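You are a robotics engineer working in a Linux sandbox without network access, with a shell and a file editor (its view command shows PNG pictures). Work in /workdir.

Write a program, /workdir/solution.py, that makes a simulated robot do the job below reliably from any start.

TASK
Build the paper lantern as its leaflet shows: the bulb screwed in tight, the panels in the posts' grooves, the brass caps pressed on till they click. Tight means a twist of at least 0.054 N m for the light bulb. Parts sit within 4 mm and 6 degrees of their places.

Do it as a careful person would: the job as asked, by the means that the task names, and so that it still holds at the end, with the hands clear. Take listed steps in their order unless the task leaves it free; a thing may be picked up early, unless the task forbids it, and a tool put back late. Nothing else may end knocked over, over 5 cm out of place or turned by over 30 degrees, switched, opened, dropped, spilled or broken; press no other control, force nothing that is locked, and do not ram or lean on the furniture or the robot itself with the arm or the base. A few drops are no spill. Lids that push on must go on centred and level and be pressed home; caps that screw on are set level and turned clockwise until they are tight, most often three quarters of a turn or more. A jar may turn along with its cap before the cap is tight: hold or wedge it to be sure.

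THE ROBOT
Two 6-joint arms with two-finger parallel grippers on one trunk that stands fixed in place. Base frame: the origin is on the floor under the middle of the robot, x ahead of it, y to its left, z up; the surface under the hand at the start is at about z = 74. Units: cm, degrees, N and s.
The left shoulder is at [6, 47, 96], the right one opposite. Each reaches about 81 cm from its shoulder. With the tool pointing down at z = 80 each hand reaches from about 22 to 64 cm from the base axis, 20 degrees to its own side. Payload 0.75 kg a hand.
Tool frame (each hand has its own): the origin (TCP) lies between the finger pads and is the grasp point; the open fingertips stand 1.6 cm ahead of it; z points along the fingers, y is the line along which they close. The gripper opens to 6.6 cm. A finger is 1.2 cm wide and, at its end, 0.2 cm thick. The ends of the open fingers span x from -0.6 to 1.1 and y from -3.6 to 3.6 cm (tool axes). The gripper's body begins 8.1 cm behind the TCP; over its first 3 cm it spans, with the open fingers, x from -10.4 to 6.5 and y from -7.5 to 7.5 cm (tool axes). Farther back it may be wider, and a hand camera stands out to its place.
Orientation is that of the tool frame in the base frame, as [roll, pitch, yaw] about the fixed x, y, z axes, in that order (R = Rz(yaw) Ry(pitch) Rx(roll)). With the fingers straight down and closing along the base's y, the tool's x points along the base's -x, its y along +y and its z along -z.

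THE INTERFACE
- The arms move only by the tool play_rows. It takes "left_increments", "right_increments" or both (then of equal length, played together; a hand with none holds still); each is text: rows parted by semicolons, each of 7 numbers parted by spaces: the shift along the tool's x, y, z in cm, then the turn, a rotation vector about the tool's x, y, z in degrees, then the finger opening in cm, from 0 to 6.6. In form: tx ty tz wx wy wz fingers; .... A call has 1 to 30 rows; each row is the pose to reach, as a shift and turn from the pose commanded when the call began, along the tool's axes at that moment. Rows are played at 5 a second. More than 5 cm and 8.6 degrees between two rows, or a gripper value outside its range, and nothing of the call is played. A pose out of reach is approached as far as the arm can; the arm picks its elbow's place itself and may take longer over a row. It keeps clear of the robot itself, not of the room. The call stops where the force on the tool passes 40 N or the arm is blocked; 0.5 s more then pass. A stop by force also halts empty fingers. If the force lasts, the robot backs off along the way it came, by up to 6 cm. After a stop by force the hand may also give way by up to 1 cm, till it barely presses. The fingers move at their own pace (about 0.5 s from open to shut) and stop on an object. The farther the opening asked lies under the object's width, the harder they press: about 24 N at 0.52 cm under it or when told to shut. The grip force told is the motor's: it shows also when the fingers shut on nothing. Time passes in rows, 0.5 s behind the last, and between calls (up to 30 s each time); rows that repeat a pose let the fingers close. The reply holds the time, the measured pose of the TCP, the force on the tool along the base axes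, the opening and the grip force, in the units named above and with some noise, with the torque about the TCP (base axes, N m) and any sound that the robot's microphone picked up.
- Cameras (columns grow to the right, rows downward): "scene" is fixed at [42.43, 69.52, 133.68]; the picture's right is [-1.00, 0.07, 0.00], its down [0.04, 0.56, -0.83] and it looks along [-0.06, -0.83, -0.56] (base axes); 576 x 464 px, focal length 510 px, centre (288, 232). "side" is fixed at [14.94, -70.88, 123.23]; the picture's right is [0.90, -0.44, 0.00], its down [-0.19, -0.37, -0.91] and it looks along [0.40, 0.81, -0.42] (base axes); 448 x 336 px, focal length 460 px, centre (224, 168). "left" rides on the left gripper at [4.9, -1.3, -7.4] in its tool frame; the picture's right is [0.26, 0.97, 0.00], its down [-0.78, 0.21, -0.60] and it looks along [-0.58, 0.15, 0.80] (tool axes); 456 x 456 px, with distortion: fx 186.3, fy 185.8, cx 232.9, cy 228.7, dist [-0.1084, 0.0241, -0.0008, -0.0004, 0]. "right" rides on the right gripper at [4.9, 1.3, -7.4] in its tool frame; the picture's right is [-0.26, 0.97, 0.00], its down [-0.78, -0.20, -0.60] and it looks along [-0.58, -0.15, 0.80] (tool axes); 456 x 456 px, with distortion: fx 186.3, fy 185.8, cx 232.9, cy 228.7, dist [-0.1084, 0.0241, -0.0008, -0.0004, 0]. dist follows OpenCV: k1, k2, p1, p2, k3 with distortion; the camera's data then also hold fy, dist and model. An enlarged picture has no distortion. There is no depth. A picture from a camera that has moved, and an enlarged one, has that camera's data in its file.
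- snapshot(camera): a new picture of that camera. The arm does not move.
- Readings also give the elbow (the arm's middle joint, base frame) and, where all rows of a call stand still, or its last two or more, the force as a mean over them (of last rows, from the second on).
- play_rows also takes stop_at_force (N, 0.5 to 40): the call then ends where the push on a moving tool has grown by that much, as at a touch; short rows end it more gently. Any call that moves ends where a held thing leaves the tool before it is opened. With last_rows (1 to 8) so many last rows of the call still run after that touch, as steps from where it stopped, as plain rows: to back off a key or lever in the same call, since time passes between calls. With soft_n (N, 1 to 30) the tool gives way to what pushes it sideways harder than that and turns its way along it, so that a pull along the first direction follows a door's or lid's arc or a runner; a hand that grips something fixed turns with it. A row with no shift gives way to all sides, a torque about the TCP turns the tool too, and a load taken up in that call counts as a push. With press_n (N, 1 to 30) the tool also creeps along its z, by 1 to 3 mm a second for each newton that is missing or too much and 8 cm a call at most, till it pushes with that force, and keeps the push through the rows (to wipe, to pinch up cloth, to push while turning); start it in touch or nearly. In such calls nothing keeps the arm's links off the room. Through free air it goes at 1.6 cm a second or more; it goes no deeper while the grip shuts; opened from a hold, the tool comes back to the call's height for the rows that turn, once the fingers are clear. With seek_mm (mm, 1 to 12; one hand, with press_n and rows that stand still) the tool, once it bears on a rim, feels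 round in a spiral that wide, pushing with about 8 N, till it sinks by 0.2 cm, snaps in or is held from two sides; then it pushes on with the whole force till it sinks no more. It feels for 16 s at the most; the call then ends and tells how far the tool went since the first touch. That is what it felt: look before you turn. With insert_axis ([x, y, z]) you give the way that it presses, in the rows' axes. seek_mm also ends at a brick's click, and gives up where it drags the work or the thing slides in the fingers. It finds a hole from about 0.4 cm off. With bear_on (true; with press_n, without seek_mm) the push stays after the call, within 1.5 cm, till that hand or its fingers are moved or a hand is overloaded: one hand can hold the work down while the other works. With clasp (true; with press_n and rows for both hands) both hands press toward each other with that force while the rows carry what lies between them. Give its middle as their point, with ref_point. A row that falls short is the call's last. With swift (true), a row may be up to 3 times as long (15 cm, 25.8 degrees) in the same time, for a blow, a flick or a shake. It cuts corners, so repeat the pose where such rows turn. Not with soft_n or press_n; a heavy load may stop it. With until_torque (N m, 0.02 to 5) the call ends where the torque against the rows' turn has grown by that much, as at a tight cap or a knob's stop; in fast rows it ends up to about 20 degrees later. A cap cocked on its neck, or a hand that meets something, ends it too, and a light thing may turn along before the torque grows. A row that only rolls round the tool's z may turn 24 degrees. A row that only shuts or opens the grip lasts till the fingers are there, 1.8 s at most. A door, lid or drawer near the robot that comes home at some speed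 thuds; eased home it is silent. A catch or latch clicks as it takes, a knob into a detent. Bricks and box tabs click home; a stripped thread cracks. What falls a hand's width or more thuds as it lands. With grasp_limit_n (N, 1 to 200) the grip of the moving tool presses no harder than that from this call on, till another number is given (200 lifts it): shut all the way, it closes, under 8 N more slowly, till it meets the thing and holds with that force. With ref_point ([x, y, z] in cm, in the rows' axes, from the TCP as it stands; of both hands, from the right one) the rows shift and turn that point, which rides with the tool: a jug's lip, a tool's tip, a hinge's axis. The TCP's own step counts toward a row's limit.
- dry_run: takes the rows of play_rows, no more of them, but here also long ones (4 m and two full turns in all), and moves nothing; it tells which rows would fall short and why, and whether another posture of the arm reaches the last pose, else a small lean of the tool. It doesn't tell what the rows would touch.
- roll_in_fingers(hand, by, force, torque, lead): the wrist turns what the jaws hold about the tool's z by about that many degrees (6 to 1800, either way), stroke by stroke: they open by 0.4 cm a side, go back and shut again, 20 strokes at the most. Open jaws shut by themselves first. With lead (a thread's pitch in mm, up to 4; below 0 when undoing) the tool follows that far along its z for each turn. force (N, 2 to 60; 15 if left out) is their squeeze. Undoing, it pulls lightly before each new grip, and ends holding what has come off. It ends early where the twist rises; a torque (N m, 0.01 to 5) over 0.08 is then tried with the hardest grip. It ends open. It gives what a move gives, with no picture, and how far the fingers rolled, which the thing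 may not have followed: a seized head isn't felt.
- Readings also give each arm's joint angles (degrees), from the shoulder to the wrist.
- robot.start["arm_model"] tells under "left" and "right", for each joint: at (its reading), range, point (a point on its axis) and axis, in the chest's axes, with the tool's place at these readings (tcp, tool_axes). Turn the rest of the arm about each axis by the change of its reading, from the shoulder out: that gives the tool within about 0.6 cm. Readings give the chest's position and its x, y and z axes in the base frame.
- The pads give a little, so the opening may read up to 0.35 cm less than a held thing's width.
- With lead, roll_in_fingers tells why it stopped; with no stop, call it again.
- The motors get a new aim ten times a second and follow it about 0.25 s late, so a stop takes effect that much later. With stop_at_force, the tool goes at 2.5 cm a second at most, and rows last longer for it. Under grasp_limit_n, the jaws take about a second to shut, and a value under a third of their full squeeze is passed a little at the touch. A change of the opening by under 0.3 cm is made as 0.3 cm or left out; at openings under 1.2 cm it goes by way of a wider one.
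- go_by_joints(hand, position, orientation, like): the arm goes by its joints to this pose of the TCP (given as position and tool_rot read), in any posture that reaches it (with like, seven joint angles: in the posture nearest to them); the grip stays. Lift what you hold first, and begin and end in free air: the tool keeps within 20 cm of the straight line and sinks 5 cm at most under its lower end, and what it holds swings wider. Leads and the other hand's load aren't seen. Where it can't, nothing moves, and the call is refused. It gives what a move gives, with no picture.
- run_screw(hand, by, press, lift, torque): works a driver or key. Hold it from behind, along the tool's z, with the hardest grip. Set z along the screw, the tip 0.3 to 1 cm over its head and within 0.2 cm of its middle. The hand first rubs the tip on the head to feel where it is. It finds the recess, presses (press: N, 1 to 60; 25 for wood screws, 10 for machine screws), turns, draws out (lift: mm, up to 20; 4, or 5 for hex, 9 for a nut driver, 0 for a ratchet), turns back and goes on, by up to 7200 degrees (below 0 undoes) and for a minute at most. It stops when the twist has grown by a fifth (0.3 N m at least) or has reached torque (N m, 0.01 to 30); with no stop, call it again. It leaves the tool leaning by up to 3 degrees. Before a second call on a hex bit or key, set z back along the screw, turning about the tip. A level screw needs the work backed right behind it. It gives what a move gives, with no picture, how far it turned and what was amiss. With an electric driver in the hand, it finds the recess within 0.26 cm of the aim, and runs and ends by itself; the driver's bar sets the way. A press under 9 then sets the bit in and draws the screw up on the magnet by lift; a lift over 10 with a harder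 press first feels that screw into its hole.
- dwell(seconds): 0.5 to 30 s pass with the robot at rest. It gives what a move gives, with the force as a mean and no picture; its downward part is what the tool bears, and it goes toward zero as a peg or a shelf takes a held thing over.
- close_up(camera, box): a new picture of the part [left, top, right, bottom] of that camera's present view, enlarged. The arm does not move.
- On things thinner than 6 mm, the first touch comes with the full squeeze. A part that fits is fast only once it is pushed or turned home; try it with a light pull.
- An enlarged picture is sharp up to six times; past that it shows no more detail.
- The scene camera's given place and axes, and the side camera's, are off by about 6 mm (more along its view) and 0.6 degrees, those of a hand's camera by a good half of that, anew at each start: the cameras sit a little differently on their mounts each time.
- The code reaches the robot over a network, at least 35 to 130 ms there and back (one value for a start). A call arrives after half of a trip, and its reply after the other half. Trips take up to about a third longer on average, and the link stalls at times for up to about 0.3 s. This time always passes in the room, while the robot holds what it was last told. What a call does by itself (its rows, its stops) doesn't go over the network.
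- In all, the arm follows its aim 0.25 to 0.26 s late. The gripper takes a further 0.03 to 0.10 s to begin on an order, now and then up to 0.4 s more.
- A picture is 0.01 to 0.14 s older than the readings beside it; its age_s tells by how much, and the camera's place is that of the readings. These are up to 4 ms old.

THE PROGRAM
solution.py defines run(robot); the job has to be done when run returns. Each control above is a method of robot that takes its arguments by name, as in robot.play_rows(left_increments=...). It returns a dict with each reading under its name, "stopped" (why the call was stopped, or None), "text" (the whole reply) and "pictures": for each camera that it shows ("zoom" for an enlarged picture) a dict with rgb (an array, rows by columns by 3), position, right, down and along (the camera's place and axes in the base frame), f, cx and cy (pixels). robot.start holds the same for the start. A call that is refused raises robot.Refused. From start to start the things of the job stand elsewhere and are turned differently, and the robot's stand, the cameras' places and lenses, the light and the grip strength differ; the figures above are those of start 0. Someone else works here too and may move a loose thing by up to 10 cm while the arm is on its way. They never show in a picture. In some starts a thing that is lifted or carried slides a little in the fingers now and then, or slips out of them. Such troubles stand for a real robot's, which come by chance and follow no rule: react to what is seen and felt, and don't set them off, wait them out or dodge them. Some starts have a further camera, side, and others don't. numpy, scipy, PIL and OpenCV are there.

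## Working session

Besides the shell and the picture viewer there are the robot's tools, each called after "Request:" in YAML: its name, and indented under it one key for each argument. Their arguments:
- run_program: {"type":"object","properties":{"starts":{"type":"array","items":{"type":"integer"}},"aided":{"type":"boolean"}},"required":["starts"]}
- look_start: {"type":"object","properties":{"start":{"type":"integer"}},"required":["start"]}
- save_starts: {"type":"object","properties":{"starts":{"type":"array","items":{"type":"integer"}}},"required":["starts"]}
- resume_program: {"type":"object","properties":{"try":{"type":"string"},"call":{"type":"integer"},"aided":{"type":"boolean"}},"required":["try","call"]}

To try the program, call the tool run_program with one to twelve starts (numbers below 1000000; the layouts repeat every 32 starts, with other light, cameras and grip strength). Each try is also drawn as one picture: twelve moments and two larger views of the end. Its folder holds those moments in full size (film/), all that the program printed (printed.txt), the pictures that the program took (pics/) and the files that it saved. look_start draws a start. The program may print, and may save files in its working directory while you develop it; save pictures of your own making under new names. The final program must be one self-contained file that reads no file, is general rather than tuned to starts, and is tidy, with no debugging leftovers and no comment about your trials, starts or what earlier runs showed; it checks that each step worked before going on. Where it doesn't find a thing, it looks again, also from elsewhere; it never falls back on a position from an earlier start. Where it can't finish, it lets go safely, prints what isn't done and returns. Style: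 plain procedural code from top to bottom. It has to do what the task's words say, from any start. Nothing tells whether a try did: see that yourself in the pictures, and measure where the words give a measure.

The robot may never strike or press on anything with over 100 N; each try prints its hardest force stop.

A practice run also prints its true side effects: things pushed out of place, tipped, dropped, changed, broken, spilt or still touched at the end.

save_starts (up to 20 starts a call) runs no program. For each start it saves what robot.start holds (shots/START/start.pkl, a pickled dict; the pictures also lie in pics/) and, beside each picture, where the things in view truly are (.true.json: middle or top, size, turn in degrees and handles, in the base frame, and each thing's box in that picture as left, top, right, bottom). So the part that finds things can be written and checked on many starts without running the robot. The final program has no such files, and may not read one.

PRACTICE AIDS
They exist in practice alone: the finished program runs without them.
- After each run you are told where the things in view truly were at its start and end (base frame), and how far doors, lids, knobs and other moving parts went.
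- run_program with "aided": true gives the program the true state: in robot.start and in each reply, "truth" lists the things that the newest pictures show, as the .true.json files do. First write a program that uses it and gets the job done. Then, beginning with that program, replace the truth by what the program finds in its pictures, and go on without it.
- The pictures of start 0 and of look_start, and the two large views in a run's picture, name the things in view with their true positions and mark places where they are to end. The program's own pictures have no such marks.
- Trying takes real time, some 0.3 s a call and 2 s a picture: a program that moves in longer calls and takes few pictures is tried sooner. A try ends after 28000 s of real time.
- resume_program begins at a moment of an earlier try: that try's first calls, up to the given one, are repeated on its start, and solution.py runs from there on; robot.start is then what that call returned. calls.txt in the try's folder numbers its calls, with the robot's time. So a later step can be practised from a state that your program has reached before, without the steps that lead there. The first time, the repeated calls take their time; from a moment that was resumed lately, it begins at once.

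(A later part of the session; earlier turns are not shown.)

```bash
cd /workdir; cat src/a_geometry.py; cat src/e_motion.py
```

```text
"""Builds the paper lantern: bulb, posts, panels, top frame, caps.

Lengths are in cm and angles in radians unless a name says otherwise. Poses are 4 x 4 matrices, or
stacks of them; a twist is a shift followed by a rotation vector. All that is known about the arms,
the cameras and the parts is kept in one dict, the cell.
"""
import itertools

import cv2
import numpy as np
from scipy.sparse.csgraph import dijkstra
from scipy.spatial import cKDTree
from scipy.spatial.transform import Rotation

DEG = np.pi / 180
TABLE = 74.0
HANDS = ("left", "right")
OTHER = {"left": "right", "right": "left"}
X, Y, Z = np.eye(3)


def insist(condition, trouble):
    """A step that cannot go on says why; it is then begun again from how things are."""
    if not condition:
        raise RuntimeError(trouble)


# ---------------------------------------------------------------- poses

def shift(x, y, z):
    pose = np.zeros(np.broadcast(x, y, z).shape + (4, 4)) + np.eye(4)
    pose[..., 0, 3], pose[..., 1, 3], pose[..., 2, 3] = x, y, z
    return pose


def turn_about(axis, angle):
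    pose = np.zeros(np.shape(angle) + (4, 4)) + np.eye(4)
    a, b = (axis + 1) % 3, (axis + 2) % 3
    pose[..., a, a] = pose[..., b, b] = np.cos(angle)
    pose[..., b, a], pose[..., a, b] = np.sin(angle), -np.sin(angle)
    return pose


def turn_x(angle):
    return turn_about(0, angle)


def turn_y(angle):
    return turn_about(1, angle)


def turn_z(angle):
    return turn_about(2, angle)


def inverse(pose):
    result = np.zeros_like(pose)
    result[..., :3, :3] = np.swapaxes(pose[..., :3, :3], -1, -2)
    result[..., :3, 3:] = -result[..., :3, :3] @ pose[..., :3, 3:]
    result[..., 3, 3] = 1
    return result


def apply(pose, points):
    """The points, given in the axes of a pose, in those of its parent; a stack of poses takes rows of points."""
    points = np.asarray(points, float)
    origin = pose[..., None, :3, 3] if pose.ndim > 2 and points.ndim > 1 else pose[..., :3, 3]
    return points @ np.swapaxes(pose[..., :3, :3], -1, -2) + origin


def from_twist(twist):
    pose = np.eye(4)
    pose[:3, :3] = cv2.Rodrigues(np.array(twist[3:], float))[0]
    pose[:3, 3] = twist[:3]
    return pose


def to_twist(pose):
    rot = pose[:3, :3]
    axis = np.array([rot[2, 1] - rot[1, 2], rot[0, 2] - rot[2, 0], rot[1, 0] - rot[0, 1]]) / 2
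    sine, cosine = np.linalg.norm(axis), (np.trace(rot) - 1) / 2
    if sine < 1e-3 and cosine < 0:
        return np.r_[pose[:3, 3], cv2.Rodrigues(rot)[0].ravel()]
    return np.r_[pose[:3, 3], axis * np.arctan2(sine, cosine) / max(sine, 1e-12)]


def adjoint(pose):
    """Carries a twist from the pose's own axes to its parent's."""
    x, y, z = pose[:3, 3]
    result = np.zeros((6, 6))
    result[:3, :3] = result[3:, 3:] = pose[:3, :3]
    result[:3, 3:] = np.array([[0, -z, y], [z, 0, -x], [-y, x, 0]]) @ pose[:3, :3]
    return result


def unit(vectors):
    return vectors / np.maximum(np.linalg.norm(vectors, axis=-1, keepdims=True), 1e-12)


def wrap(angle, period=2 * np.pi):
    return (angle + period / 2) % period - period / 2


def heading(vector):
    return np.arctan2(vector[..., 1], vector[..., 0])


def combinations(*values):
    """One flat array for each list of values; together they hold every combination."""
    return [grid.ravel() for grid in np.meshgrid(*values, indexing="ij")]


def flat_pose(x, y, yaw, z=TABLE):
    return shift(x, y, z) @ turn_z(yaw)


def levelled(pose, z):
    return flat_pose(pose[0, 3], pose[1, 3], heading(pose[:3, 0]), z)


def tool_turn(azimuth, lean):
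    """Fingers down, their tips leaning toward the azimuth. A lean over zero has the hand camera on the low side."""
    return turn_z(azimuth) @ turn_y(np.pi - lean)


def between(start, end, parts):
    """Poses on the straight way from one pose to another."""
    twist = to_twist(inverse(start) @ end)
    return np.array([start @ from_twist(twist * part) for part in parts])


# ---------------------------------------------------------------- the arms' joints

SHOULDER = {"left": shift(6, 47, 96), "right": shift(6, -47, 96)}
JOINT_SIGN = {"left": np.array([-1, 1, 1, -1, 1, -1]), "right": np.ones(6)}
JOINT_RANGE = DEG * np.array([[-150, -80, 23, -150, 11, -172], [150, 70.5, 168, 150, 124, 172]])
JOINT_ENDS = DEG * np.array([[-174, -103, 12, -174, 1, -174], [174, 69.9, 177, 174, 125.9, 174]])
ELBOW, FOREARM, HAND_LENGTH = np.array([5.955, 0, 30.0]), 30.0, 19.975


def link_poses(shoulder, q):
    """The frames of the six joints, then that of the tool."""
    waist = shoulder @ turn_z(q[..., 0])
    upper = waist @ turn_y(q[..., 1])
    elbow = upper @ shift(*ELBOW) @ turn_y(q[..., 2])
    fore = elbow @ shift(0, 0, FOREARM) @ turn_z(q[..., 3])
    wrist = fore @ turn_y(q[..., 4])
    roll = wrist @ turn_z(q[..., 5])
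    return waist, upper, elbow, fore, wrist, roll, roll @ shift(0, 0, HAND_LENGTH)


def forward(shoulder, q):
    return link_poses(shoulder, q)[6]


def joint_twists(links):
    """Columns: the twist of each joint in the base frame."""
    axes = np.array([link[:3, k] for link, k in zip(links, (2, 1, 1, 2, 1, 2))])
    points = np.array([link[:3, 3] for link in links[:6]])
    return np.c_[np.cross(points, axes), axes].T


def posture(shoulder, pose):
    """The joint angles for a tool pose, elbow up and wrist bent forward. Out of reach, the arm is straight."""
    pose = inverse(shoulder) @ pose
    wrist = pose[..., :3, 3] - HAND_LENGTH * pose[..., :3, 2]
    upper, crook = np.linalg.norm(ELBOW), np.arctan2(ELBOW[0], ELBOW[2])
    cosine = np.clip(((wrist ** 2).sum(-1) - upper ** 2 - FOREARM ** 2) / (2 * upper * FOREARM), -1, 1)
    bend = np.arccos(cosine)
    waist = heading(wrist)
    pitch = (np.arctan2(np.hypot(wrist[..., 0], wrist[..., 1]), wrist[..., 2])
             - np.arctan2(FOREARM * np.sin(bend), upper + FOREARM * cosine))
    rot = turn_y(-pitch - bend) @ turn_z(-waist) @ pose
    return np.stack([waist, pitch - crook, bend + crook, np.arctan2(rot[..., 1, 2], rot[..., 0, 2]),
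                     np.arccos(np.clip(rot[..., 2, 2], -1, 1)), np.arctan2(rot[..., 2, 1], -rot[..., 2, 0])], -1)


def joint_room(q):
    """How far the joint that is nearest to the end of its range is from that end."""
    return np.minimum(q - JOINT_RANGE[0], JOINT_RANGE[1] - q).min(-1)


# ---------------------------------------------------------------- keeping clear of things

FAR = 6.0
GROUND = [(np.eye(4), np.array([((20, -120, 60), (120, 120, TABLE - 0.01))])),
          (np.eye(4), np.array([((-30, -70, 70), (18.5, 70, 84))]))]


def box_list(bodies):
    """The poses of the middles of all the bodies' boxes, and their half sizes."""
    return (np.concatenate([pose[..., None, :, :] @ shift(*boxes.mean(1).T) for pose, boxes in bodies], -3),
            np.concatenate([(boxes[:, 1] - boxes[:, 0]) / 2 for _, boxes in bodies]))


def gaps(moving, fixed, far=FAR):
    """For each of the moving bodies' stacked poses, their distance from the fixed boxes (by separating axes)."""
    (a, half_a), (b, half_b) = box_list(moving), fixed
    local = ((a[:, :, None, None, :3, 3] - b[:, None, :3, 3]) @ b[:, :3, :3])[..., 0, :]
    rough = np.linalg.norm(np.maximum(np.abs(local) - half_b, 0), axis=-1) - np.linalg.norm(half_a, axis=1)[:, None]
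    n, k, m = np.nonzero(rough < far)
    own = np.swapaxes(a[n, k, :3, :3], 1, 2) @ b[m, :3, :3]
    square = np.broadcast_to(np.eye(3), own.shape)
    axes = unit(np.concatenate([square, own, np.cross(square[:, :, None], own[:, None] + 1e-7).reshape(-1, 9, 3)], 1))
    apart = (np.abs(axes @ local[n, k, m, :, None]) - np.abs(axes) @ half_b[m, :, None]
             - np.abs(axes @ np.swapaxes(own, 1, 2)) @ half_a[k, :, None])
    result = np.full(len(a), far)
    np.minimum.at(result, n, apart.max(1)[:, 0])
    return result


def grown(bodies, margin):
    return [(pose, boxes + np.array([[-margin], [margin]])) for pose, boxes in bodies]


def holder_of(cell, name):
    while name is not None and name not in HANDS:
        name = cell["parents"][name]
    return name


def arm_at(cell, hand, q, opening=None):
    """The bodies of an arm at these joint angles, with the part that it holds."""
    arm, links = cell["arms"][hand], link_poses(shoulder(cell, hand), q)
    bodies = arm_bodies(hand, links, arm["width"] if opening is None else opening)
    return bodies + [(links[6] @ cell["poses"][name], shape_of(name)["boxes"]) for name in [arm["holds"]] if name]


def loose_bodies(cell, without=()):
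    return [(pose_of(cell, name), shape_of(name)["boxes"]) for name in parts(cell)
            if name not in without and cell["parents"][name] not in without and not holder_of(cell, name)]


def room(cell, without=(), more=()):
    """The boxes of everything but the arms."""
    return box_list(GROUND + cell["scenery"] + cell["ceiling"] + loose_bodies(cell, without) + list(more))


def other_arm(cell, hand):
    return grown(arm_at(cell, OTHER[hand], joints(cell, OTHER[hand])), 2.0)


# ---------------------------------------------------------------- finding a way

JOINT_REACH = np.array([45, 45, 35, 20, 22, 12])


def finely(way, step=1.0):
    """More postures along a way through the joints' space, so that no part of the arm goes far between two."""
    way = np.asarray(way)
    along = np.r_[0, np.cumsum(np.linalg.norm(np.diff(way, axis=0) * JOINT_REACH, axis=1) + 1e-6)]
    places = np.union1d(along, np.arange(0, along[-1], step))
    return np.stack([np.interp(places, along, joint) for joint in way.T], 1)


def straight_way(cell, hand, start, end):
    count = int(np.linalg.norm(start[:3, 3] - end[:3, 3]) / 0.7) + 3
    return posture(shoulder(cell, hand), between(start, end, np.linspace(0, 1, count)))


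def find_way(cell, hand, goal, margin, fixed):
    """Postures that lead to the goal with a margin, which may be less near tight ends. None if there are none."""
    base, rng = shoulder(cell, hand), cell["random"]
    ends = np.array([joints(cell, hand), goal])
    tools = forward(base, ends)
    tight = gaps(arm_at(cell, hand, ends), fixed)

    def clear(qs):
        from_ends = np.linalg.norm((qs[:, None] - ends) * JOINT_REACH, axis=2)
        needed = np.minimum(margin, (tight - 0.15 + 0.1 * from_ends).min(1))
        return gaps(arm_at(cell, hand, qs), fixed, margin + 0.1) >= needed

    if clear(finely(ends, 1.5)).all():
        return ends
    beside = [shift(0, 0, up) @ tools @ shift(0, 0, -back) for up in (0, 3, 7, 12, 18) for back in (0, 3, 8)][1:]
    around = (ends[0] + rng.uniform(size=(90, 1)) * (ends[1] - ends[0])
              + DEG * rng.normal((0, -18, 0, 0, 0, 0), (14, 14, 18, 20, 22, 22), (90, 6)))
    nodes = np.clip(np.concatenate([posture(base, np.concatenate(beside)), around]), *JOINT_RANGE)
    nodes = np.concatenate([ends, nodes[clear(nodes)]])
    cost = np.linalg.norm((nodes[:, None] - nodes) * JOINT_REACH, axis=2) + 4
    checked = set()
    for _ in range(500):
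        before = dijkstra(cost, indices=0, return_predecessors=True)[1]
        if before[1] < 0:
            break
        route = [1]
        while route[0]:
            route.insert(0, before[route[0]])
        for a, b in zip(route, route[1:]):
            if (a, b) not in checked and not clear(finely(nodes[[a, b]], 1.5)).all():
                cost[a, b] = cost[b, a] = np.inf
                break
            checked.add((a, b))
        else:
            return nodes[route]
    return None


# ---------------------------------------------------------------- moving
# A joint trails its command: by its friction, in the direction that it last turned, and by what it
# sags. Both grow with the lever of the hand's weight. What is left over is learned on the spot as a trim.

FRICTION = DEG * np.array([[0.11, 0.03, 0.2, 0.17, 0.22, 0.12], [0, 0.016, 0.0075, 0, 0, 0]])
SAG = DEG * np.array([[0, 0.18, 0, 0, 0, 0], [0, 0.027, 0.013, 0.06, 0.03, 0]])
STIFFNESS = np.array([43, 265, 227, 10.4, 37, 10.4]) * 100
PARKED = {"left": DEG * np.array([-55, -45, 105, 0, 100, 0]), "right": DEG * np.array([55, -45, 105, 0, 100, 0])}


def torques(links, point, force):
    return np.r_[force, np.cross(point, force)] @ joint_twists(links)


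def give(cell, hand, links, force):
    """How far the joints give way when the hand exerts a force at the foot of what it holds, or at its tips."""
    held = cell["arms"][hand]["holds"]
    return torques(links, apply(links[6], cell["poses"][held][:3, 3] if held else TIPS), force) / STIFFNESS


def aim_for(cell, hand, q):
    """The command that brings an arm to a true posture."""
    arm, links = cell["arms"][hand], link_poses(shoulder(cell, hand), q)
    levers = torques(links, apply(links[6], (0, 0, -12)), Z)
    lag = arm["way"] * (FRICTION[0] + FRICTION[1] * np.abs(levers)) + SAG[0] + SAG[1] * levers
    return q - joints(cell, hand) + arm["read"] + lag + arm["trim"] + give(cell, hand, links, arm["lift"] * Z)


def play(cell, hand, aims, opening=None, **options):
    """Sends rows that command these joint angles. Gives the robot's last reply."""
    arm = cell["arms"][hand]
    if opening is not None:
        arm["opening"] = opening
    for first in range(0, len(aims), 30):
        chunk = np.clip(aims[first:first + 30], *JOINT_ENDS)
        steps = inverse(forward(SHOULDER[hand], arm["aim"])) @ forward(SHOULDER[hand], chunk)
        rows = [np.r_[to_twist(step) / (1, 1, 1, DEG, DEG, DEG), arm["opening"]] for step in steps]
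        text = "; ".join(" ".join(f"{value:.4f}" for value in row) for row in rows)
        reply = note(cell, cell["robot"].play_rows(**{hand + "_increments": text}, **options))
        arm["aim"] = chunk[-1]
        reply["stopped"] = reply["stopped"] or "out of reach" in reply["text"]
        if reply["stopped"]:
            restate_aim(cell, hand)
        if arm["holds"] and arm["width"] < 0.2:
            name, arm["holds"], arm["lift"] = arm["holds"], None, 0
            lose(cell, name)
            raise RuntimeError(f"{name} is no longer in the hand")
        if reply["stopped"]:
            break
    return reply


def restate_aim(cell, hand):
    """After the robot has moved or stopped by itself, commands the pose at which the hand is."""
    arm = cell["arms"][hand]
    arm.update(trim=np.zeros(6), way=np.zeros(6), goal=joints(cell, hand))
    arm["aim"] = np.clip(aim_for(cell, hand, arm["goal"]), *JOINT_ENDS)
    tool = forward(SHOULDER[hand], arm["aim"])
    angles = np.insert(arm["aim"] * JOINT_SIGN[hand] / DEG, 2, 0)
    orientation = Rotation.from_matrix(tool[:3, :3]).as_euler("xyz", True)
    try:
        note(cell, cell["robot"].go_by_joints(hand=hand, position=tool[:3, 3].tolist(),
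                                              orientation=orientation.tolist(), like=angles.tolist()))
    except cell["robot"].Refused:
        pass


def follow(cell, hand, way, pace=3.0, hold=0, **options):
    """Moves along a way of true postures, by about pace cm a row. Gives the robot's last reply."""
    arm = cell["arms"][hand]
    way = finely(way, 0.5)
    aims, arm["goal"] = [arm["aim"]], way[-1]
    for before, q in zip(way, way[1:]):
        arm["way"] = np.clip(arm["way"] + (q - before) / (0.05 * DEG), -1, 1)
        arm["trim"] = arm["trim"] * np.exp(-np.abs(q - before).max() / (30 * DEG))
        aims.append(aim_for(cell, hand, q))
    tools = forward(SHOULDER[hand], np.array(aims))
    steps = np.abs(np.diff(aims, axis=0)).max(1) / (2.0 * DEG)
    for k, step in enumerate(inverse(tools[:-1]) @ tools[1:]):
        twist = to_twist(step)
        steps[k] = max(steps[k], np.linalg.norm(twist[:3]), np.linalg.norm(twist[3:]) / (1.8 * DEG)) + 1e-9
    along = np.r_[0, np.cumsum(steps)]
    count = int(along[-1] / pace) + 1
    share = np.arange(1, count + 1) / count
    places = np.r_[share - 0.5 * np.sin(2 * np.pi * share) / (2 * np.pi), np.ones(hold)] * along[-1]
    return play(cell, hand, np.stack([np.interp(places, along, joint) for joint in np.array(aims).T], 1), **options)


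def go_straight(cell, hand, pose, pace=1.5, **options):
    return follow(cell, hand, straight_way(cell, hand, pose_of(cell, hand), pose), pace, **options)


def push(cell, hand, steps, pace=0.8, **options):
    """Goes on from the last goal through tool poses, each with a force that the hand exerts if it is held there."""
    qs = [posture(shoulder(cell, hand), tool) for tool, _ in steps]
    way = [q + give(cell, hand, link_poses(shoulder(cell, hand), q), force) for q, (_, force) in zip(qs, steps)]
    return follow(cell, hand, [cell["arms"][hand]["goal"]] + way, pace, **options)


def borne(cell, hand):
    """Whether something pushes the hand up harder than the joints' friction explains."""
    return cell["arms"][hand]["force"][2] > 9


def settle(cell, hand, pose, tolerance=0.2, point=(0, 0, 0), tries=4):
    """Brings a point of the tool, in free air, to where it is with the tool at this pose."""
    arm, goal = cell["arms"][hand], posture(shoulder(cell, hand), pose)
    reply = go_straight(cell, hand, pose, 1.2)
    for _ in range(tries):
        there = np.linalg.norm(apply(pose_of(cell, hand), point) - apply(pose, point)) < tolerance
        if there or reply["stopped"] or borne(cell, hand):
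            break
        miss = goal - joints(cell, hand)
        arm["trim"] = arm["trim"] + np.clip(0.5 * miss, -0.5 * DEG, 0.5 * DEG)
        reply = follow(cell, hand, [joints(cell, hand), goal], 1.5)


def set_fingers(cell, hand, opening, **options):
    return play(cell, hand, np.array([cell["arms"][hand]["aim"]] * 3), opening, **options)


def travel(cell, hand, goal, pace=3.0, **options):
    """Goes to a posture round all that is known. Tells whether the hand got there."""
    for margin in (2.5, 1.6, 1.0):
        way = find_way(cell, hand, goal, margin, room(cell, more=other_arm(cell, hand)))
        if way is not None:
            return not follow(cell, hand, way, pace * min(1, margin / 2), **options)["stopped"]
    return False


def make_room(cell, hand, postures):
    """Parks the other arm if this one, on its way through these postures, would come near it."""
    way = finely(np.concatenate([[joints(cell, hand)], postures]), 4.0)
    if gaps(arm_at(cell, hand, way), box_list(other_arm(cell, hand))).min() < 3:
        travel(cell, OTHER[hand], PARKED[OTHER[hand]])
```

```bash
cd /workdir; ./vw 045_start90 4 380 408 409 412 420 428 430 435 436 437 439 440 462
```

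```text
(no output)
```

View /tmp/m.png

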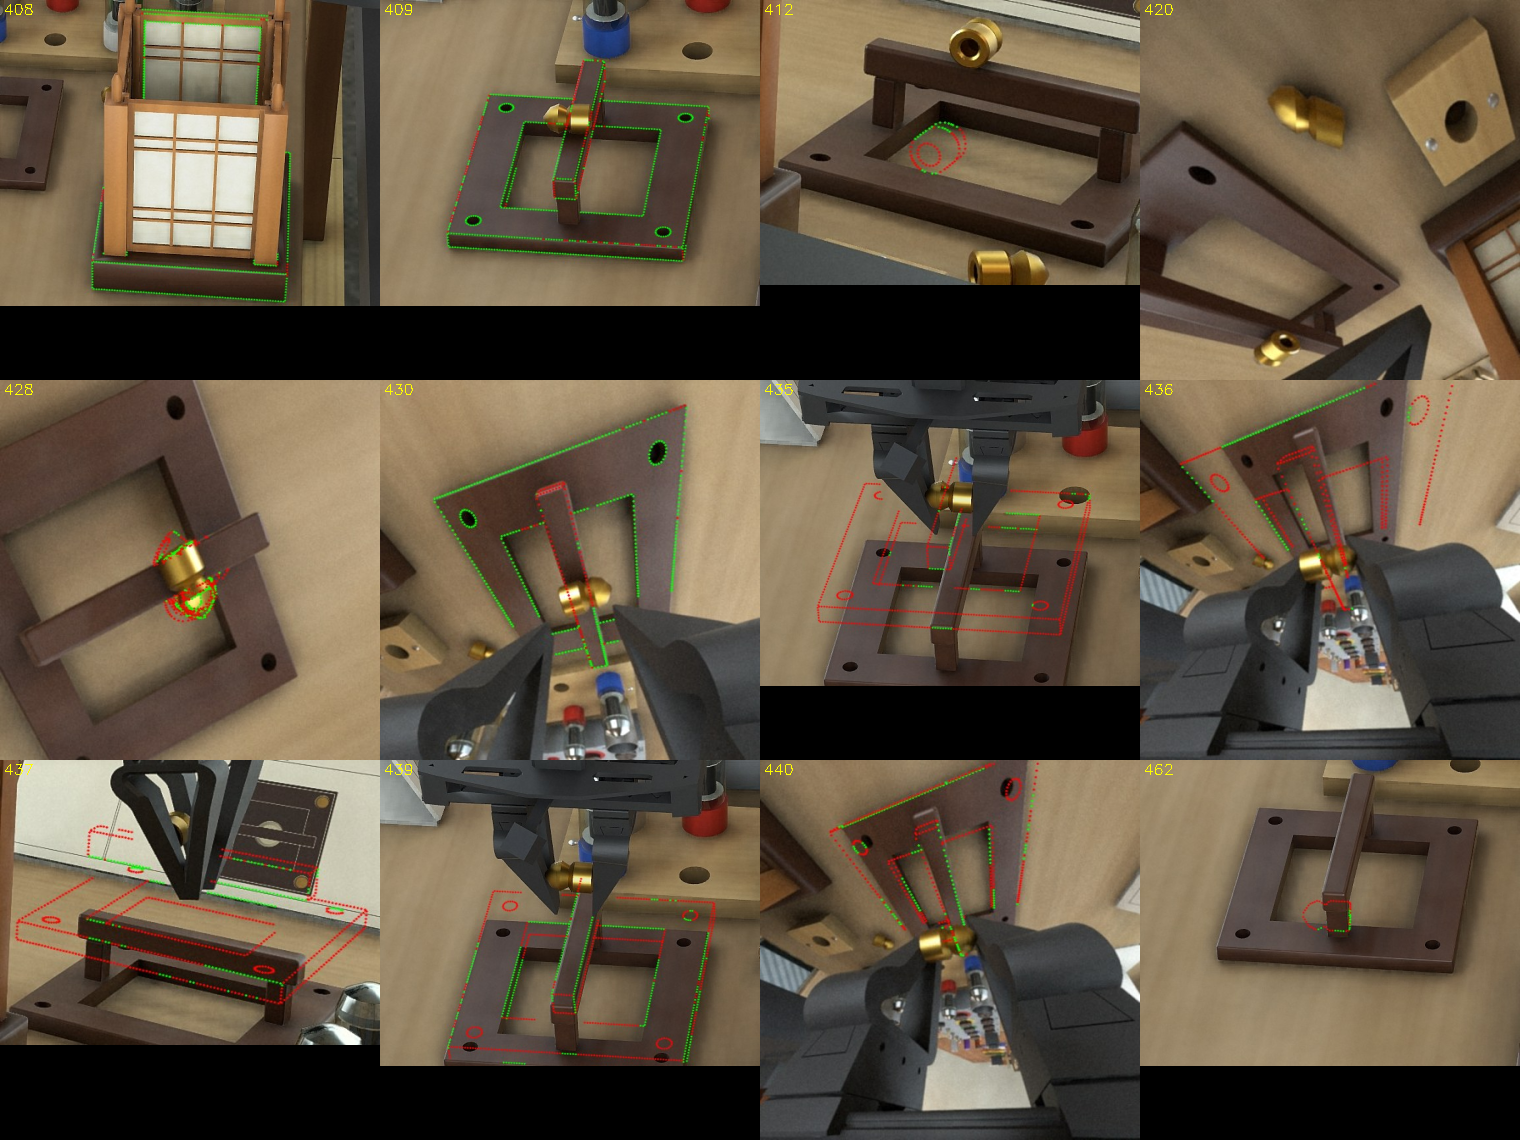

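```bash
cd /workdir; ./lg 045_start90 see | awk '/fit_next frame/{exit} 1' | grep -E "cap 4|frame|!!|=====|lose" | cut -c1-170 | awk '{k=$1; if(k!=p || $3!="see") print; p=k}' | head -90
```

```text
[4 9s] ===== find 
[8 9s] ===== find 
[10 9s] ===== calibrate left
[32 75s] ===== calibrate right
[56 139s] ===== locate_racks
[59 144s] ===== read_grooves
[65 158s] ===== check_places 
[70 158s] ===== find 
[75 158s]    see 75 scene frame q0.77 n740 s3  [ 0.31 -0.22 -0.03] [-0.  -0.2 -2.7]
[75 158s]   -> examine scene camera frame [ 49.21 -17.06] True [ 49.03 -17.17  74.  ] yaw 87.3 tilt 0.1
[79 158s]    see 79 scene cap 4 q0.80 n56 s5  [-0.    0.26 -0.08] [19.5 -0.1 -0. ]
[79 158s]   -> examine scene camera cap 4 [ 38.16 -11.66] True [ 37.2  -11.95  74.85] yaw 10.5 tilt 89.9
[81 158s] COMPARE layout 26 base 0.7/1 bulb 0.7/12<<< frame 0.6/0 post1 0.5/2 post2 0.4/2 post3 0.4/3 post4 0.4/3 panel1 0.6/2 panel2 0.6/1 panel3 0.6/0 panel4 0.6/0 cap1
[81 158s] ===== set_base 
[81 158s] pick_up right cap 4 lean 0 az 1 at [-0.95 -0.3   1.3 ] [ 37.2  -11.95  74.85] yaw 10.5 tilt 89.9
[83 201s]    see 83 right cap 4 q0.78 n171 s1  [-0.02  0.09  0.08] [1.  0.5 0. ]
[88 207s]    see 88 right cap 4 q0.82 n167 s1  [-0.14  0.02 -0.03] [-0.7 -1.4 -0.8]
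[90 207s]    see 90 scene frame q0.77 n810 s1  [ 0.01 -0.    0.  ] [-0.  -0.1  0. ]
[92 217s]    see 92 right cap 4 q0.81 n166 s1  [ 0.09 -0.04 -0.02] [-0.6 -1.   0.1]
[96 221s] let_go right cap 4 [ 47.35 -15.32  75.4 ] yaw 0.3 tilt 89.6 lean -2 az 153
[99 224s]    see 99 right cap 4 q0.30 n81 s3 REJECTED [ 0.02 -0.8   0.03] [-1.8  0.2 -0. ]
[100 224s]    see 100 scene cap 4 q0.28 n27 s19 REJECTED [-0.   -0.22  1.79] [-8.5  0.1  0. ]
[143 302s] ===== fit_next bulb
[160 330s] ===== screw_bulb
[216 420s] ===== keep_site 
[216 420s] ===== fit_next post
[239 463s] ===== fit_next post
[262 497s] ===== fit_next post
[284 532s] ===== fit_next post
[306 562s] ===== fit_next panel
[331 618s] ===== fit_next panel
[356 671s] ===== fit_next panel
[381 724s] ===== fit_next panel
```

```bash
cd /workdir; cat src/g_finding.py
```

```text
# ---------------------------------------------------------------- finding the parts: by colour, then by edges

KIT = ["base", "bulb", "frame"] + [f"{kind} {k}" for kind in ("post", "panel", "cap") for k in (1, 2, 3, 4)]
DARK, ORANGE, BRASS, PALE, WHITE = range(5)
LEAST_MERIT = {"racks": 0.72, "base": 0.8, "frame": 0.8, "bulb": 0.8, "post": 0.8, "cap": 0.92}
LOOKALIKES = {"racks": ["racks"], "base": ["frame"], "frame": ["base"], "bulb": ["base", "panel"], "cap": ["cap"],
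              "post": ["post", "panel"]}
LYING = {"cap": shift(-1.35, 0, 0.85) @ turn_y(90 * DEG), "bulb": shift(-3.6, 0, 0.8) @ turn_y(79 * DEG)}


def grid_points(xs, ys, zs):
    return np.stack(combinations(xs, ys, zs), 1).astype(float)


def rim_points(x, y, z):
    points = grid_points(np.linspace(-x, x, 5), np.linspace(-y, y, 5), [z])
    return points[(np.abs(points[:, 0]) == x) | (np.abs(points[:, 1]) == y)]


def all_round(count, period=2 * np.pi):
    return np.arange(count) * period / count


def colour_pattern(kind):
    """How a part may rest on the table, and probes (points, colour, weight) that tell it by its colours.

    The very first point is one that must show its colour.
    """
    if kind == "base":
        return turn_z(all_round(9, np.pi / 2)), [
            (grid_points([0, -0.8, 0.8], [0, -0.8, 0.8], [4]), PALE, 0.4), (rim_points(6.4, 6.4, 1.6), DARK, 0.7),
            (rim_points(8.8, 8.8, 1.2), DARK, -0.4)]
    if kind == "frame":
        return turn_z(all_round(18, np.pi)), [
            (grid_points([0, -2.5, 2.5], [0], [4]), DARK, 0.3), (rim_points(5.9, 5.9, 0.6), DARK, 0.8),
            (rim_points(7.8, 7.8, 0.5), DARK, -0.4), (grid_points([-2, 2], [-2.4, 0, 2.4], [0]), DARK, -0.25)]
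    if kind == "racks":
        slots = [12, 16, 20, 24]
        rims = np.r_[grid_points(slots, [2.2, 4.5, 6.8], [13.5]), grid_points(slots, [-0.1, 9.1], [4, 8, 12])]
        return turn_z(np.arange(-6, 7, 2) * DEG), [
            (grid_points([0], [2.6, -2.6, 7.8, -7.8], [12, 3, 6, 9, 15, 16.8]), ORANGE, 0.7),
            (grid_points([0], [2.6, -2.6, 7.8, -7.8], [0.5, 18.6]), ORANGE, -0.1),
            (grid_points([-2.4, 0, 2.4], [-10.4, -5.2, 0, 5.2, 10.4], [6, 14]), ORANGE, -0.3),
            (rims, ORANGE, 0.6), (grid_points([10, 18, 26], [-1.8, 10.8], [6, 15]), ORANGE, -0.2)]
    if kind == "post":
        lying = turn_z(all_round(60)) @ shift(-8, 0, 0.8) @ turn_y(90 * DEG)
        return np.r_[lying, turn_z(all_round(6, np.pi / 2))], [
            (grid_points([0], [0], [8, 0.5, 3, 5.5, 10.5, 13, 15, 16.8]), ORANGE, 1.1),
            (np.r_[grid_points([0], [-2, 2], [1, 5, 10, 15]), grid_points([0], [0], [-1.5])], ORANGE, -0.6)]
    if kind == "bulb":
        return turn_z(all_round(24)) @ LYING[kind], [
            (np.r_[grid_points([0], [0], [3.6, 2.3, 6.6]), grid_points([0], [-1.1, 1.1], [3.6, 5.6])], WHITE, 1.0),
            (np.r_[grid_points([0], [-2.7, 2.7], [2, 5.5]), grid_points([0], [0], [-1, 8.8])], WHITE, -0.6),
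            (grid_points([0], [-1.3, 1.3], [0.4]), WHITE, -0.2)]
    return np.r_[turn_z(all_round(24)) @ LYING[kind], [np.eye(4)]], [
        (np.r_[grid_points([0], [0], [1.35, 0.4, 2.3]), grid_points([0], [-0.55, 0.55], [0.25, 1, 1.85])], BRASS, 1.1),
        (np.r_[grid_points([0], [-1.5, 1.5], [0.3, 1.3, 2.3]), grid_points([0], [0], [-0.9, 3.5])], BRASS, -0.6)]


def colour_layers(rgb):
    """Redness, yellowness and brightness, which shade changes little."""
    logs = np.log(cv2.GaussianBlur(rgb, (0, 0), 0.7).astype(np.float32) + 10)
    return np.array([logs[..., 0] - logs[..., 1], logs[..., 1] - logs[..., 2], logs.mean(2)])


def colour_maps(view):
    """For each colour of the kit, how much each pixel has it. They are judged against the wood of the table."""
    layers = colour_layers(view["rgb"])
    wood = (np.abs(layers[0] - 0.15) < 0.09) & (np.abs(layers[1] - 0.25) < 0.11) & (layers[2] > 4)
    table = np.median(layers[:, wood], axis=1) if wood.mean() > 0.03 else np.array([0.15, 0.25, 4.8])
    red, yellow, bright = layers - table[:, None, None]

    def over(value, softness):
        return np.clip(0.5 + value / softness, 0, 1)

    pale = over(-0.045 - red, 0.05) * over(-0.04 - yellow, 0.07)
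    purplish = over(1.1 * red - yellow - 0.1, 0.06) * over(red + 0.125, 0.04) * over(0.07 - yellow, 0.1)
    return np.array([
        purplish * over(0.3 - bright, 0.4),
        over(red - 0.11, 0.07) * over(1.5 * red + 0.08 - yellow, 0.1) * over(yellow, 0.1),
        over(yellow - 1.5 * red - 0.15, 0.12) * over(yellow - 0.14, 0.1),
        pale * over(bright + 0.45, 0.3), pale * over(bright - 0.12, 0.25)])


def covered(cell, view, bodies):
    """Which pixels of an enlarged picture show one of the bodies."""
    pixels = grid_points(np.arange(1, view["size"][0], 3), np.arange(1, view["size"][1], 3), [1])
    ends = np.c_[(pixels[:, :2] - view["centre"]) / view["focal"], pixels[:, 2]] * 300
    hit = np.zeros(len(ends), bool)
    for body, boxes in bodies:
        camera = inverse(body) @ pose_of(cell, view["camera"])
        hit |= blocked(apply(camera, ends), camera[:3, 3], boxes)
    coarse = hit.reshape(len(range(1, view["size"][0], 3)), -1).T.astype(np.uint8)
    return cv2.resize(coarse, view["size"].tolist(), interpolation=cv2.INTER_NEAREST) > 0


def unexplained_colours(cell, view, kind):
    """The picture's colour maps without the known things that look like a kind of part."""
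    known = [(pose_of(cell, name), shape_of(name)["boxes"]) for name in parts(cell, *LOOKALIKES[kind])
             if name not in cell["lost"]]
    leaflets, valves = grown(cell["scenery"][:2], 1.5), [(pose, boxes[:1]) for pose, boxes in cell["scenery"][2:]]
    return colour_maps(view) * ~covered(cell, view, grown(known, 0.45) + (valves if kind == "cap" else leaflets))


def colour_at(cell, view, colour_map, points):
    """How much of a colour the picture shows at points of the room; nothing where they lie outside it."""
    seen = apply(inverse(pose_of(cell, view["camera"])), points)
    pixels = np.clip(to_pixels(view, seen) + 0.5, 0, view["size"] - 1).astype(int)
    return colour_map[pixels[..., 1], pixels[..., 0]] * inside_picture(view, seen, 0)


def colour_score(cell, view, maps, probes, poses):
    return sum(weight * colour_at(cell, view, maps[colour], apply(poses, points)).mean(-1)
               for points, colour, weight in probes)


def colour_guesses(cell, view, maps, kind, places):
    """Poses of a part at the places on the table, with how well each suits the picture's colours; best first."""
    rests, probes = colour_pattern(kind)
    middles = np.unique(apply(rests, probes[0][0][0]).round(), axis=0)
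    places = places[colour_at(cell, view, maps[probes[0][1]], places[:, None] + middles).max(1) > 0.3]
    scores = np.array([colour_score(cell, view, maps, probes, shift(*places.T) @ rest) for rest in rests])
    rest, place = np.unravel_index(np.argsort(-scores.ravel())[:6000], scores.shape)
    return shift(*places[place].T) @ rests[rest], scores[rest, place], places[place]


def enter_part(cell, camera, name, pose):
    """Enters a part about where a camera shows it."""
    if name == "base" and name in cell["poses"]:
        pose = max(pose @ turn_z(all_round(4)), key=lambda turned: turned[:3, 0] @ cell["poses"][name][:3, 0])
    corners = corners_of_shape(shape_of(name), pose)
    axes, error = inverse(pose) @ shift(*corners.mean(0)), min(0.3 + 0.05 * np.ptp(corners, axis=0).max(), 1.2)
    set_frame(cell, name, pose, doubt((8, 8, 0.02), (0.1, 0.1, 40), axes) + doubt(0.03, 2) * (kind_of(name) in LYING))
    rows = relation(cell, camera, name)[1]
    near = doubt((error, error, 50), (200, 200, 2 if name == "racks" else 9), axes)
    absorb(cell, rows, rows @ cell["doubt"] @ rows.T + PICTURE_DOUBT, np.linalg.inv(near))
    if kind_of(name) == "post":
        cell["unread"][name] = np.zeros(2)


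def fill_racks(cell, names=SLOTS):
    play_of = {"panel": doubt((0.15, 0.08, 0.03), (1.5, 0.15, 0.7)), "post": doubt((0.08, 0.08, 0.03), (0.5, 0.5, 2))}
    for name in names:
        set_frame(cell, name, SLOTS[name], play_of[kind_of(name)], "racks")
    cell["unread"].update({name: np.zeros(2) for name in names if kind_of(name) == "post"})


def right_panels(cell):
    """A panel can lean only a little in its rack. One that seems to lean more has been mixed up with the next."""
    fill_racks(cell, [name for name in parts(cell, "panel")
                      if cell["parents"][name] == "racks" and cell["poses"][name][2, 2] < np.cos(3.5 * DEG)])


def examine(cell, camera, name, guess, spot):
    """Takes a close picture of a guess, and enters the part if both its edges and its colours are there."""
    kind, corners = kind_of(name), corners_of_shape(shape_of(name), guess)
    view = take_view(cell, camera, round_about(np.r_[corners, corners + 15 * Z * (name == "racks")], 1.8))
    maps, probes = unexplained_colours(cell, view, kind), colour_pattern(kind)[1]
    steps = np.arange(-2, 2.1, 0.2) * (1.7 if name == "racks" else 1)
    places = grid_points(spot[0] + steps, spot[1] + steps, [TABLE])
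    poses, scores, _ = colour_guesses(cell, view, maps, kind, places)
    poses, best, best_merit = poses[scores > max(0.3, scores.max(initial=0) - 0.4)], None, LEAST_MERIT[kind]
    for _ in range(12):
        if len(poses) == 0:
            break
        trial = copy_of(cell)
        enter_part(trial, camera, name, poses[0])
        quality = measure(trial, view, name, least_count=36) or 0
        merit = quality + 0.5 * colour_score(trial, view, maps, probes, pose_of(trial, name))
        middle = corners_of(trial, name).mean(0)[None] * (1, 1, 0) + TABLE * Z
        if quality and merit > best_merit and free_places(trial, middle, 0.3, [name, *cell["lost"]], False)[0]:
            best, best_merit = trial, merit
        poses = poses[np.trace(poses[:, :3, :3] @ poses[0, :3, :3].T, axis1=1, axis2=2) < 1 + 2 * np.cos(20 * DEG)]
    if best and name == "racks":
        set_frame(cell, name, best["poses"][name], doubt((0.3, 0.3, 0.03), (0.1, 0.1, 1)))
    elif best:
        cell.update(best, arms=cell["arms"])
    return best is not None


def free_places(cell, places, radius, without, scenery=True):
    """Which places on the table have no known thing within a radius."""
    poses, halves = box_list(GROUND[1:] + cell["scenery"] * scenery + loose_bodies(cell, without))
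    local = ((places[:, None, None] + 1.2 * Z - poses[:, None, :3, 3]) @ poses[:, :3, :3])[:, :, 0]
    return np.linalg.norm(np.maximum(np.abs(local) - halves, 0), axis=2).min(1) > radius


def search_view(cell, camera, missing, places):
    """Looks for the missing parts in one camera's picture of these places. Gives those that are still missing."""
    view = take_view(cell, camera, places)
    missing = list(missing)
    for kind in dict.fromkeys(kind_of(name) for name in missing):
        poses, scores, spots = colour_guesses(cell, view, unexplained_colours(cell, view, kind), kind,
                                              places[free_places(cell, places, 0.5, missing)])
        left, misses = scores > 0.42, 0
        while left.any() and misses < 3 and kind in map(kind_of, missing):
            best, name = np.argmax(left), next(name for name in missing if kind_of(name) == kind)
            if examine(cell, camera, name, poses[best], spots[best]):
                missing.remove(name)
            else:
                misses += 1
            left &= np.linalg.norm(spots - spots[best], axis=1) > (2.4 if kind == "cap" else 5)
    return missing


def in_sight(cell, camera, points, name=None):
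    """Which points, of the room or within a part, a camera sees, and not from too far."""
    pose = pose_of(cell, camera)
    seen = apply(inverse(pose), points)
    lens = cell["lenses"][camera]
    sighted = inside_picture(lens, seen, 20) & (np.linalg.norm(seen, axis=1) < lens["focal"][0] / 3.6)
    for body, boxes in screens(cell, camera, name):
        sighted &= ~blocked(apply(inverse(body), points), apply(inverse(body), pose[:3, 3]), boxes)
    return sighted


def bench(cell):
    """The places on the table where a part of the kit may be."""
    if "racks" in cell["poses"]:
        return apply(pose_of(cell, "racks"), grid_points(np.arange(-9, 42, 0.5), np.arange(-49, 28, 0.5), [0]))
    return grid_points(np.arange(23, 72, 0.5), np.arange(-62, 48, 0.5), [TABLE])


def fixed_cameras(cell):
    return [camera for camera in cell["lenses"] if camera.split()[0] not in HANDS]


def free_hands(cell):
    return [hand for hand in HANDS if not cell["arms"][hand]["holds"]]


def outlooks(cell, point, distances, margin, count):
    """Pairs of a free hand and a posture from which it sees a point."""
    return [(hand, q) for hand in free_hands(cell) for q in viewpoints(cell, hand, point, distances, margin, (), count)]


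def nearest_free_hand(cell, name):
    middle = pose_of(cell, name)[:3, 3]
    return min(free_hands(cell), key=lambda hand: np.linalg.norm(pose_of(cell, hand)[:3, 3] - middle))


def find_parts(cell, missing, near=None, rounds=10):
    """Searches the table, or its part near a point, for parts. Gives those that were not found."""
    places = bench(cell)
    places = places if near is None else places[np.linalg.norm(places - near, axis=1) < 16]
    samples = cell["random"].permutation(places)[::20]
    samples = samples[free_places(cell, samples, 1, missing)] + Z
    unseen = np.ones(len(samples))
    cameras = fixed_cameras(cell) if near is None else sorted(cell["lenses"], key=lambda camera: np.linalg.norm(
        pose_of(cell, camera)[:3, 3] - near) / cell["lenses"][camera]["focal"][0])
    for turn in range((len(cameras) + rounds) * (len(samples) > 0)):
        if not missing:
            break
        if turn < len(cameras):
            camera = cameras[turn]
        else:
            target = samples[cell["random"].choice(len(samples), p=unseen / unseen.sum())]
            options = outlooks(cell, target, (28, 48), 4, 20)
            if not options:
                continue
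            hand, q = max(options, key=lambda option: unseen @ in_sight(
                imagine_at(cell, *option), option[0] + " camera", samples))
            if not go_look(cell, hand, q):
                continue
            camera = hand + " camera"
        sighted = in_sight(cell, camera, samples)
        if sighted.any():
            unseen[sighted] *= 0.15 if turn >= len(cameras) else 0.5
            missing = search_view(cell, camera, missing, places[cKDTree(samples[sighted]).query(places)[0] < 5])
    return missing


def locate_racks(cell):
    """Looks at the row of posts from its side, which tells best where the racks are, and enters what stands in them."""
    rack = pose_of(cell, "racks")
    fronts = apply(rack, grid_points([-1.5], [-10, -5, 0, 5, 10], [3, 10, 19]))

    def worth(option):
        trial, camera = imagine_at(cell, *option), option[0] + " camera"
        sight = unit(fronts.mean(0) - pose_of(trial, camera)[:3, 3])
        return in_sight(trial, camera, fronts).mean() + 0.5 * sight @ rack[:3, 0] - joint_travel(cell, *option) / 600

    hand, q = max(outlooks(cell, fronts.mean(0), (26, 42), 4.5, 40), key=worth, default=(None, None))
    insist(hand and go_look(cell, hand, q), "no free way")
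    trial = dict(copy_of(cell), scenery=[])
    for name in ["racks", *SLOTS]:
        del trial["poses"][name]
    insist(examine(trial, hand + " camera", "racks", rack, rack[:3, 3]), "the racks are not seen")
    fill_racks(trial)
    set_scenery(trial)
    shown = round_about(np.concatenate([corners_of(trial, name) for name in SLOTS]), 1)
    seen = look(trial, hand + " camera", list(SLOTS), shown)
    insist(sum((seen[post] or 0) > 0.55 for post in parts(trial, "post")) >= 3, "the posts are not seen")
    cell.update(trial, arms=cell["arms"])


def check_cameras(cell):
    """Learns where the fixed cameras really are. One that does not show the base as expected is given up."""
    racks = round_about(np.concatenate([corners_of(cell, name) for name in SLOTS]), 1)
    for camera in fixed_cameras(cell):
        if look(cell, camera, ["base"], round_about(corners_of(cell, "base"), 2.5))["base"]:
            look(cell, camera, list(SLOTS), racks)
        elif point_doubt(cell, camera, "base", [(0, 0, 0)]) > 0.5 and len(fixed_cameras(cell)) > 1:
            del cell["lenses"][camera]


def is_at(cell, name, pose, parent):
    """Looks whether a lost part is at this pose on a parent, and enters it there if so."""
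    lost = {key: cell[key][name] for key in ("poses", "parents", "lost")}
    set_frame(cell, name, pose, doubt(0.15, 2), parent)
    points = shape_of(name)["boxes"][0]
    for helper in (None, nearest_free_hand(cell, name)):
        if (sharpen(cell, name, parent, points, 0.05, [name], helper, rounds=2)[name] or 0) > 0.6:
            return True
        set_frame(cell, name, pose, doubt(0.15, 2), parent)
    for key, value in lost.items():
        cell[key][name] = value
    return False


def find_turned(cell):
    """Looks whether the base is still about where it was, but turned, and enters it so if it is."""
    inner = apply(pose_of(cell, "base"), rim_points(6, 6, BASE_TOP + 0.2))
    for camera in sorted(cell["lenses"], key=lambda camera: -in_sight(cell, camera, inner, "base").mean())[:2]:
        view, trials = take_view(cell, camera, round_about(corners_of(cell, "base"), 3.5)), []
        for angle in np.arange(-45, 31, 15) * DEG:
            trial = copy_of(cell)
            change_axes(trial, "base", turn_z(angle))
            loosen(trial, "base", doubt((0.4, 0.4, 0.02), (0.1, 0.1, 6)))
            trials.append((measure(trial, view, "base", least_count=220) or 0, trial))
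        quality, trial = max(trials, key=lambda option: option[0])
        if quality > 0.52:
            cell.update(trial, arms=cell["arms"])
            cell["lost"].pop("base", None)
            return True
    return False


def locate_lost(cell):
    """Seeks each lost part where it last rested, near where it was lost, and then anywhere."""
    for name, spot in sorted(cell["lost"].items()):
        rested = cell["rested"].get(name)
        if not (find_turned(cell) if name == "base" else rested and is_at(cell, name, *rested)):
            insist(kind_of(name) in LOOKALIKES and not (find_parts(cell, [name], spot, 5) and find_parts(cell, [name])),
                   f"{name} is not found")
        cell["fitted"] = {key: part for key, part in cell["fitted"].items() if cell["parents"][part]}
        if name in cell["unread"]:
            read_grooves(cell)


def check_places(cell, names):
    """Looks with the fixed cameras whether parts are still where they were, and seeks those that are not."""
    for name in names:
        points, quality = round_about(corners_of(cell, name), 1.5), None
        inner = (corners_of(cell, name) + corners_of(cell, name).mean(0)) / 2
        for camera in fixed_cameras(cell):
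            if not quality and in_sight(cell, camera, inner, name).mean() > 0.7:
                quality = look(cell, camera, [name], points)[name]
        if quality == 0:
            lose(cell, name)
    locate_lost(cell)


def set_scenery(cell):
    """Keeps the arms off what is no part of the job: the leaflets behind the kit and the other kits beside it."""
    if "racks" not in cell["poses"]:
        cell["scenery"], cell["ceiling"] = [], [(np.eye(4), np.array([((22, -90, 70), (90, 90, 93)),
                                                                       ((66, -90, 70), (90, 90, 108))], float))]
        return
    rack = pose_of(cell, "racks")
    leaning = np.array([((0, 0, 0), (12, 100, 34))], float)
    cell["scenery"] = [(rack @ shift(33.7, -25, 0) @ turn_y(28 * DEG), leaning),
                       (rack @ shift(28.5, -149, 0) @ turn_y(28 * DEG), leaning),
                       (rack, np.array([((-1, -110, 0), (20, -43.2, 8.6)), ((-2, -110, 0), (20.7, -42.7, 1.7)),
                                        ((-9, -110, 0), (-1, -53, 5)), ((-1.9, -36.9, 0), (3.1, -32.2, 2)),
                                        ((2.5, 15.2, 0), (26, 38, 5.5)), ((-9, 32, 0), (34, 90, 12))], float))]
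    cell["ceiling"] = []


# ---------------------------------------------------------------- which way the posts' grooves face
# Of two opposite sides of a post, just one is grooved. So each side that is seen tells about one axis.

def sides_in_view(cell, view, name):
    """For each side of a post, rows of three pixels: on its middle line and on the strips beside a groove there."""
    pose, _, _, hiding = sighting(cell, view["camera"], name)
    sides = []
    for turn in turn_z(all_round(4)):
        side, before = pose @ turn, [(turn.T @ body, boxes) for body, boxes in grown(hiding, 0.4)]
        points = edge_samples(view, GROOVE_LINE, side, before)[0]
        eye = inverse(side)[:3, 3]
        width = 0.6 * np.cos(heading(eye)) * view["focal"][0] / np.linalg.norm(eye - 9 * Z)
        points = points[np.full(len(points), width > 4 and abs(heading(eye)) < 55 * DEG)]
        sides.append(to_pixels(view, apply(side, points[:, None] + np.outer((0, -0.55, 0.55), Y))))
    return sides


def note_grooves(cell, view, name):
    """Adds a picture's evidence on a post's grooves; with enough of it, turns the post's axes to face them."""
    signs, red = cell["unread"][name].copy(), np.log(cv2.GaussianBlur(view["rgb"], (0, 0), 0.7)[..., 0] + 10.0)
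    for k, pixels in enumerate(sides_in_view(cell, view, name)):
        if len(pixels):
            columns, rows = np.clip(pixels + 0.5, 0, view["size"] - 1).astype(int).T
            darker = np.median((red[rows[1:], columns[1:]] - red[rows[0], columns[0]]).min(0))
            signs[k % 2] += np.clip((darker - 0.22) / 0.18, -1, 1) * min(len(pixels) / 25, 1) * (1 if k < 2 else -1)
    cell["unread"][name] = signs
    if np.abs(signs).min() > 0.7:
        change_axes(cell, name, turn_z(heading(np.sign(signs)) - np.pi / 4))
        del cell["unread"][name]


def read_grooves(cell):
    for _ in range(8):
        posts = list(cell["unread"])
        if not posts:
            return
        shown = round_about(np.concatenate([corners_of(cell, post) for post in posts]), 0.5)
        options, worth = outlooks(cell, shown.mean(0), (16, 36), 3, 25), []
        for hand, q in options:
            trial = imagine_at(cell, hand, q)
            view = imagine_view(trial, hand + " camera", shown)
            news = [min(len(pixels) / 30, 1) * (abs(cell["unread"][post][k % 2]) <= 0.7)
                    for post in posts for k, pixels in enumerate(sides_in_view(trial, view, post))]
            worth.append(sum(news) - joint_travel(cell, hand, q) / 200)
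        hand, q = options[np.argmax(worth)] if options else (None, None)
        if hand and go_look(cell, hand, q):
            view = take_view(cell, hand + " camera", shown)
            for post in [post for post in posts if measure(cell, view, post, leeway_of(cell, post))]:
                note_grooves(cell, view, post)
    insist(not cell["unread"], "the grooves of the posts are not seen")
```

```bash
cd /workdir; ./lg 045_start90 see | awk '$1>="[81" && NR>0' | awk '{n=substr($1,2)+0; if(n>=81 && n<=143) print}' | grep -v " see .* base" | cut -c1-170 | head -70; ./vw 045_start90 4 380 90 92 99 100
```

```text
[81 158s]    see 81 side bulb q0.25 n78 s9 REJECTED [-0.1  -1.42 -0.51] [-20.1   3.4   3.7]
[81 158s]    see 81 side bulb q0.35 n45 s7 REJECTED [-0.21  0.87 -1.17] [ 0.5  3.6 -0.1]
[81 158s]    see 81 side bulb q0.42 n76 s5 REJECTED [ 0.08 -0.15  0.39] [-5.4  4.3  1.1]
[81 158s]    see 81 side bulb q0.65 n39 s7  [0.31 0.71 1.51] [ 3.9  1.8 -1. ]
[81 158s]    see 81 side bulb q0.43 n51 s4  [-0.01 -0.31 -0.09] [10.1  1.9 -1.7]
[81 158s]    see 81 side bulb q0.42 n54 s6 REJECTED [0.13 0.52 0.62] [-5.2  3.4  1. ]
[81 158s]    see 81 side bulb q0.65 n51 s6  [ 0.14 -0.61  0.67] [ 6.5  2.6 -1.3]
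[81 158s]    see 81 side bulb q0.47 n35 s16 REJECTED [-0.31  0.27 -1.69] [ 4.9  6.1 -0.8]
[81 158s]    see 81 side bulb q0.26 n48 s1 REJECTED [-0.08 -0.28 -0.45] [-4.4  0.5  1. ]
[81 158s]    see 81 side bulb q0.41 n40 s12 REJECTED [-0.31 -0.9  -1.73] [ 5.2  3.  -0.9]
[81 158s]   -> examine side camera bulb [38.09 -3.16] True [36.48  1.35 74.79] yaw -96.6 tilt 81.6
[81 158s] COMPARE layout 26 base 0.7/1 bulb 0.7/12<<< frame 0.6/0 post1 0.5/2 post2 0.4/2 post3 0.4/3 post4 0.4/3 panel1 0.6/2 panel2 0.6/1 panel3 0.6/0 panel4 0.6/0 cap1
[81 158s] CHECKPOINT surveyed
[81 158s]   -> choose_site [30.62 -6.75 73.96] yaw 0.0 tilt 0.0 cpu 76
[81 158s] ===== set_base 
[81 158s] pick_up right cap 4 lean 0 az 1 at [-0.95 -0.3   1.3 ] [ 37.2  -11.95  74.85] yaw 10.5 tilt 89.9
[83 201s]    see 83 right cap 4 q0.78 n171 s1  [-0.02  0.09  0.08] [1.  0.5 0. ]
[88 207s]    see 88 right cap 4 q0.82 n167 s1  [-0.14  0.02 -0.03] [-0.7 -1.4 -0.8]
[88 207s]   -> line_up None sd 0.210 mm [ 369.3 -119.7  792.8] deg [-8.8 88.8  7.2]
[88 207s]   -> pick_up width 2.62
[88 207s] put_down right [ 47.24 -15.52  74.85] yaw 0.0 tilt 90.0
[90 207s]    see 90 scene frame q0.77 n810 s1  [ 0.01 -0.    0.  ] [-0.  -0.1  0. ]
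[92 217s]    see 92 right cap 4 q0.81 n166 s1  [ 0.09 -0.04 -0.02] [-0.6 -1.   0.1]
[92 217s]   -> line_up None sd 0.198 mm [ 471.3 -154.8  795.2] deg [-0.2 88.7  0.8]
[95 220s]   -> hover mm [-4.4  3.9 -0.8] deg [-0.2 -0.3  0.4]
[96 221s]   -> ease_in mm [-5.4  2.   1.1] deg [-0.3 -0.4  0.3] F [-0. -0. -1.] read [-6.5 -3.3 15.4]
[96 221s] let_go right cap 4 [ 47.35 -15.32  75.4 ] yaw 0.3 tilt 89.6 lean -2 az 153
[99 224s]    see 99 right cap 4 q0.30 n81 s3 REJECTED [ 0.02 -0.8   0.03] [-1.8  0.2 -0. ]
```

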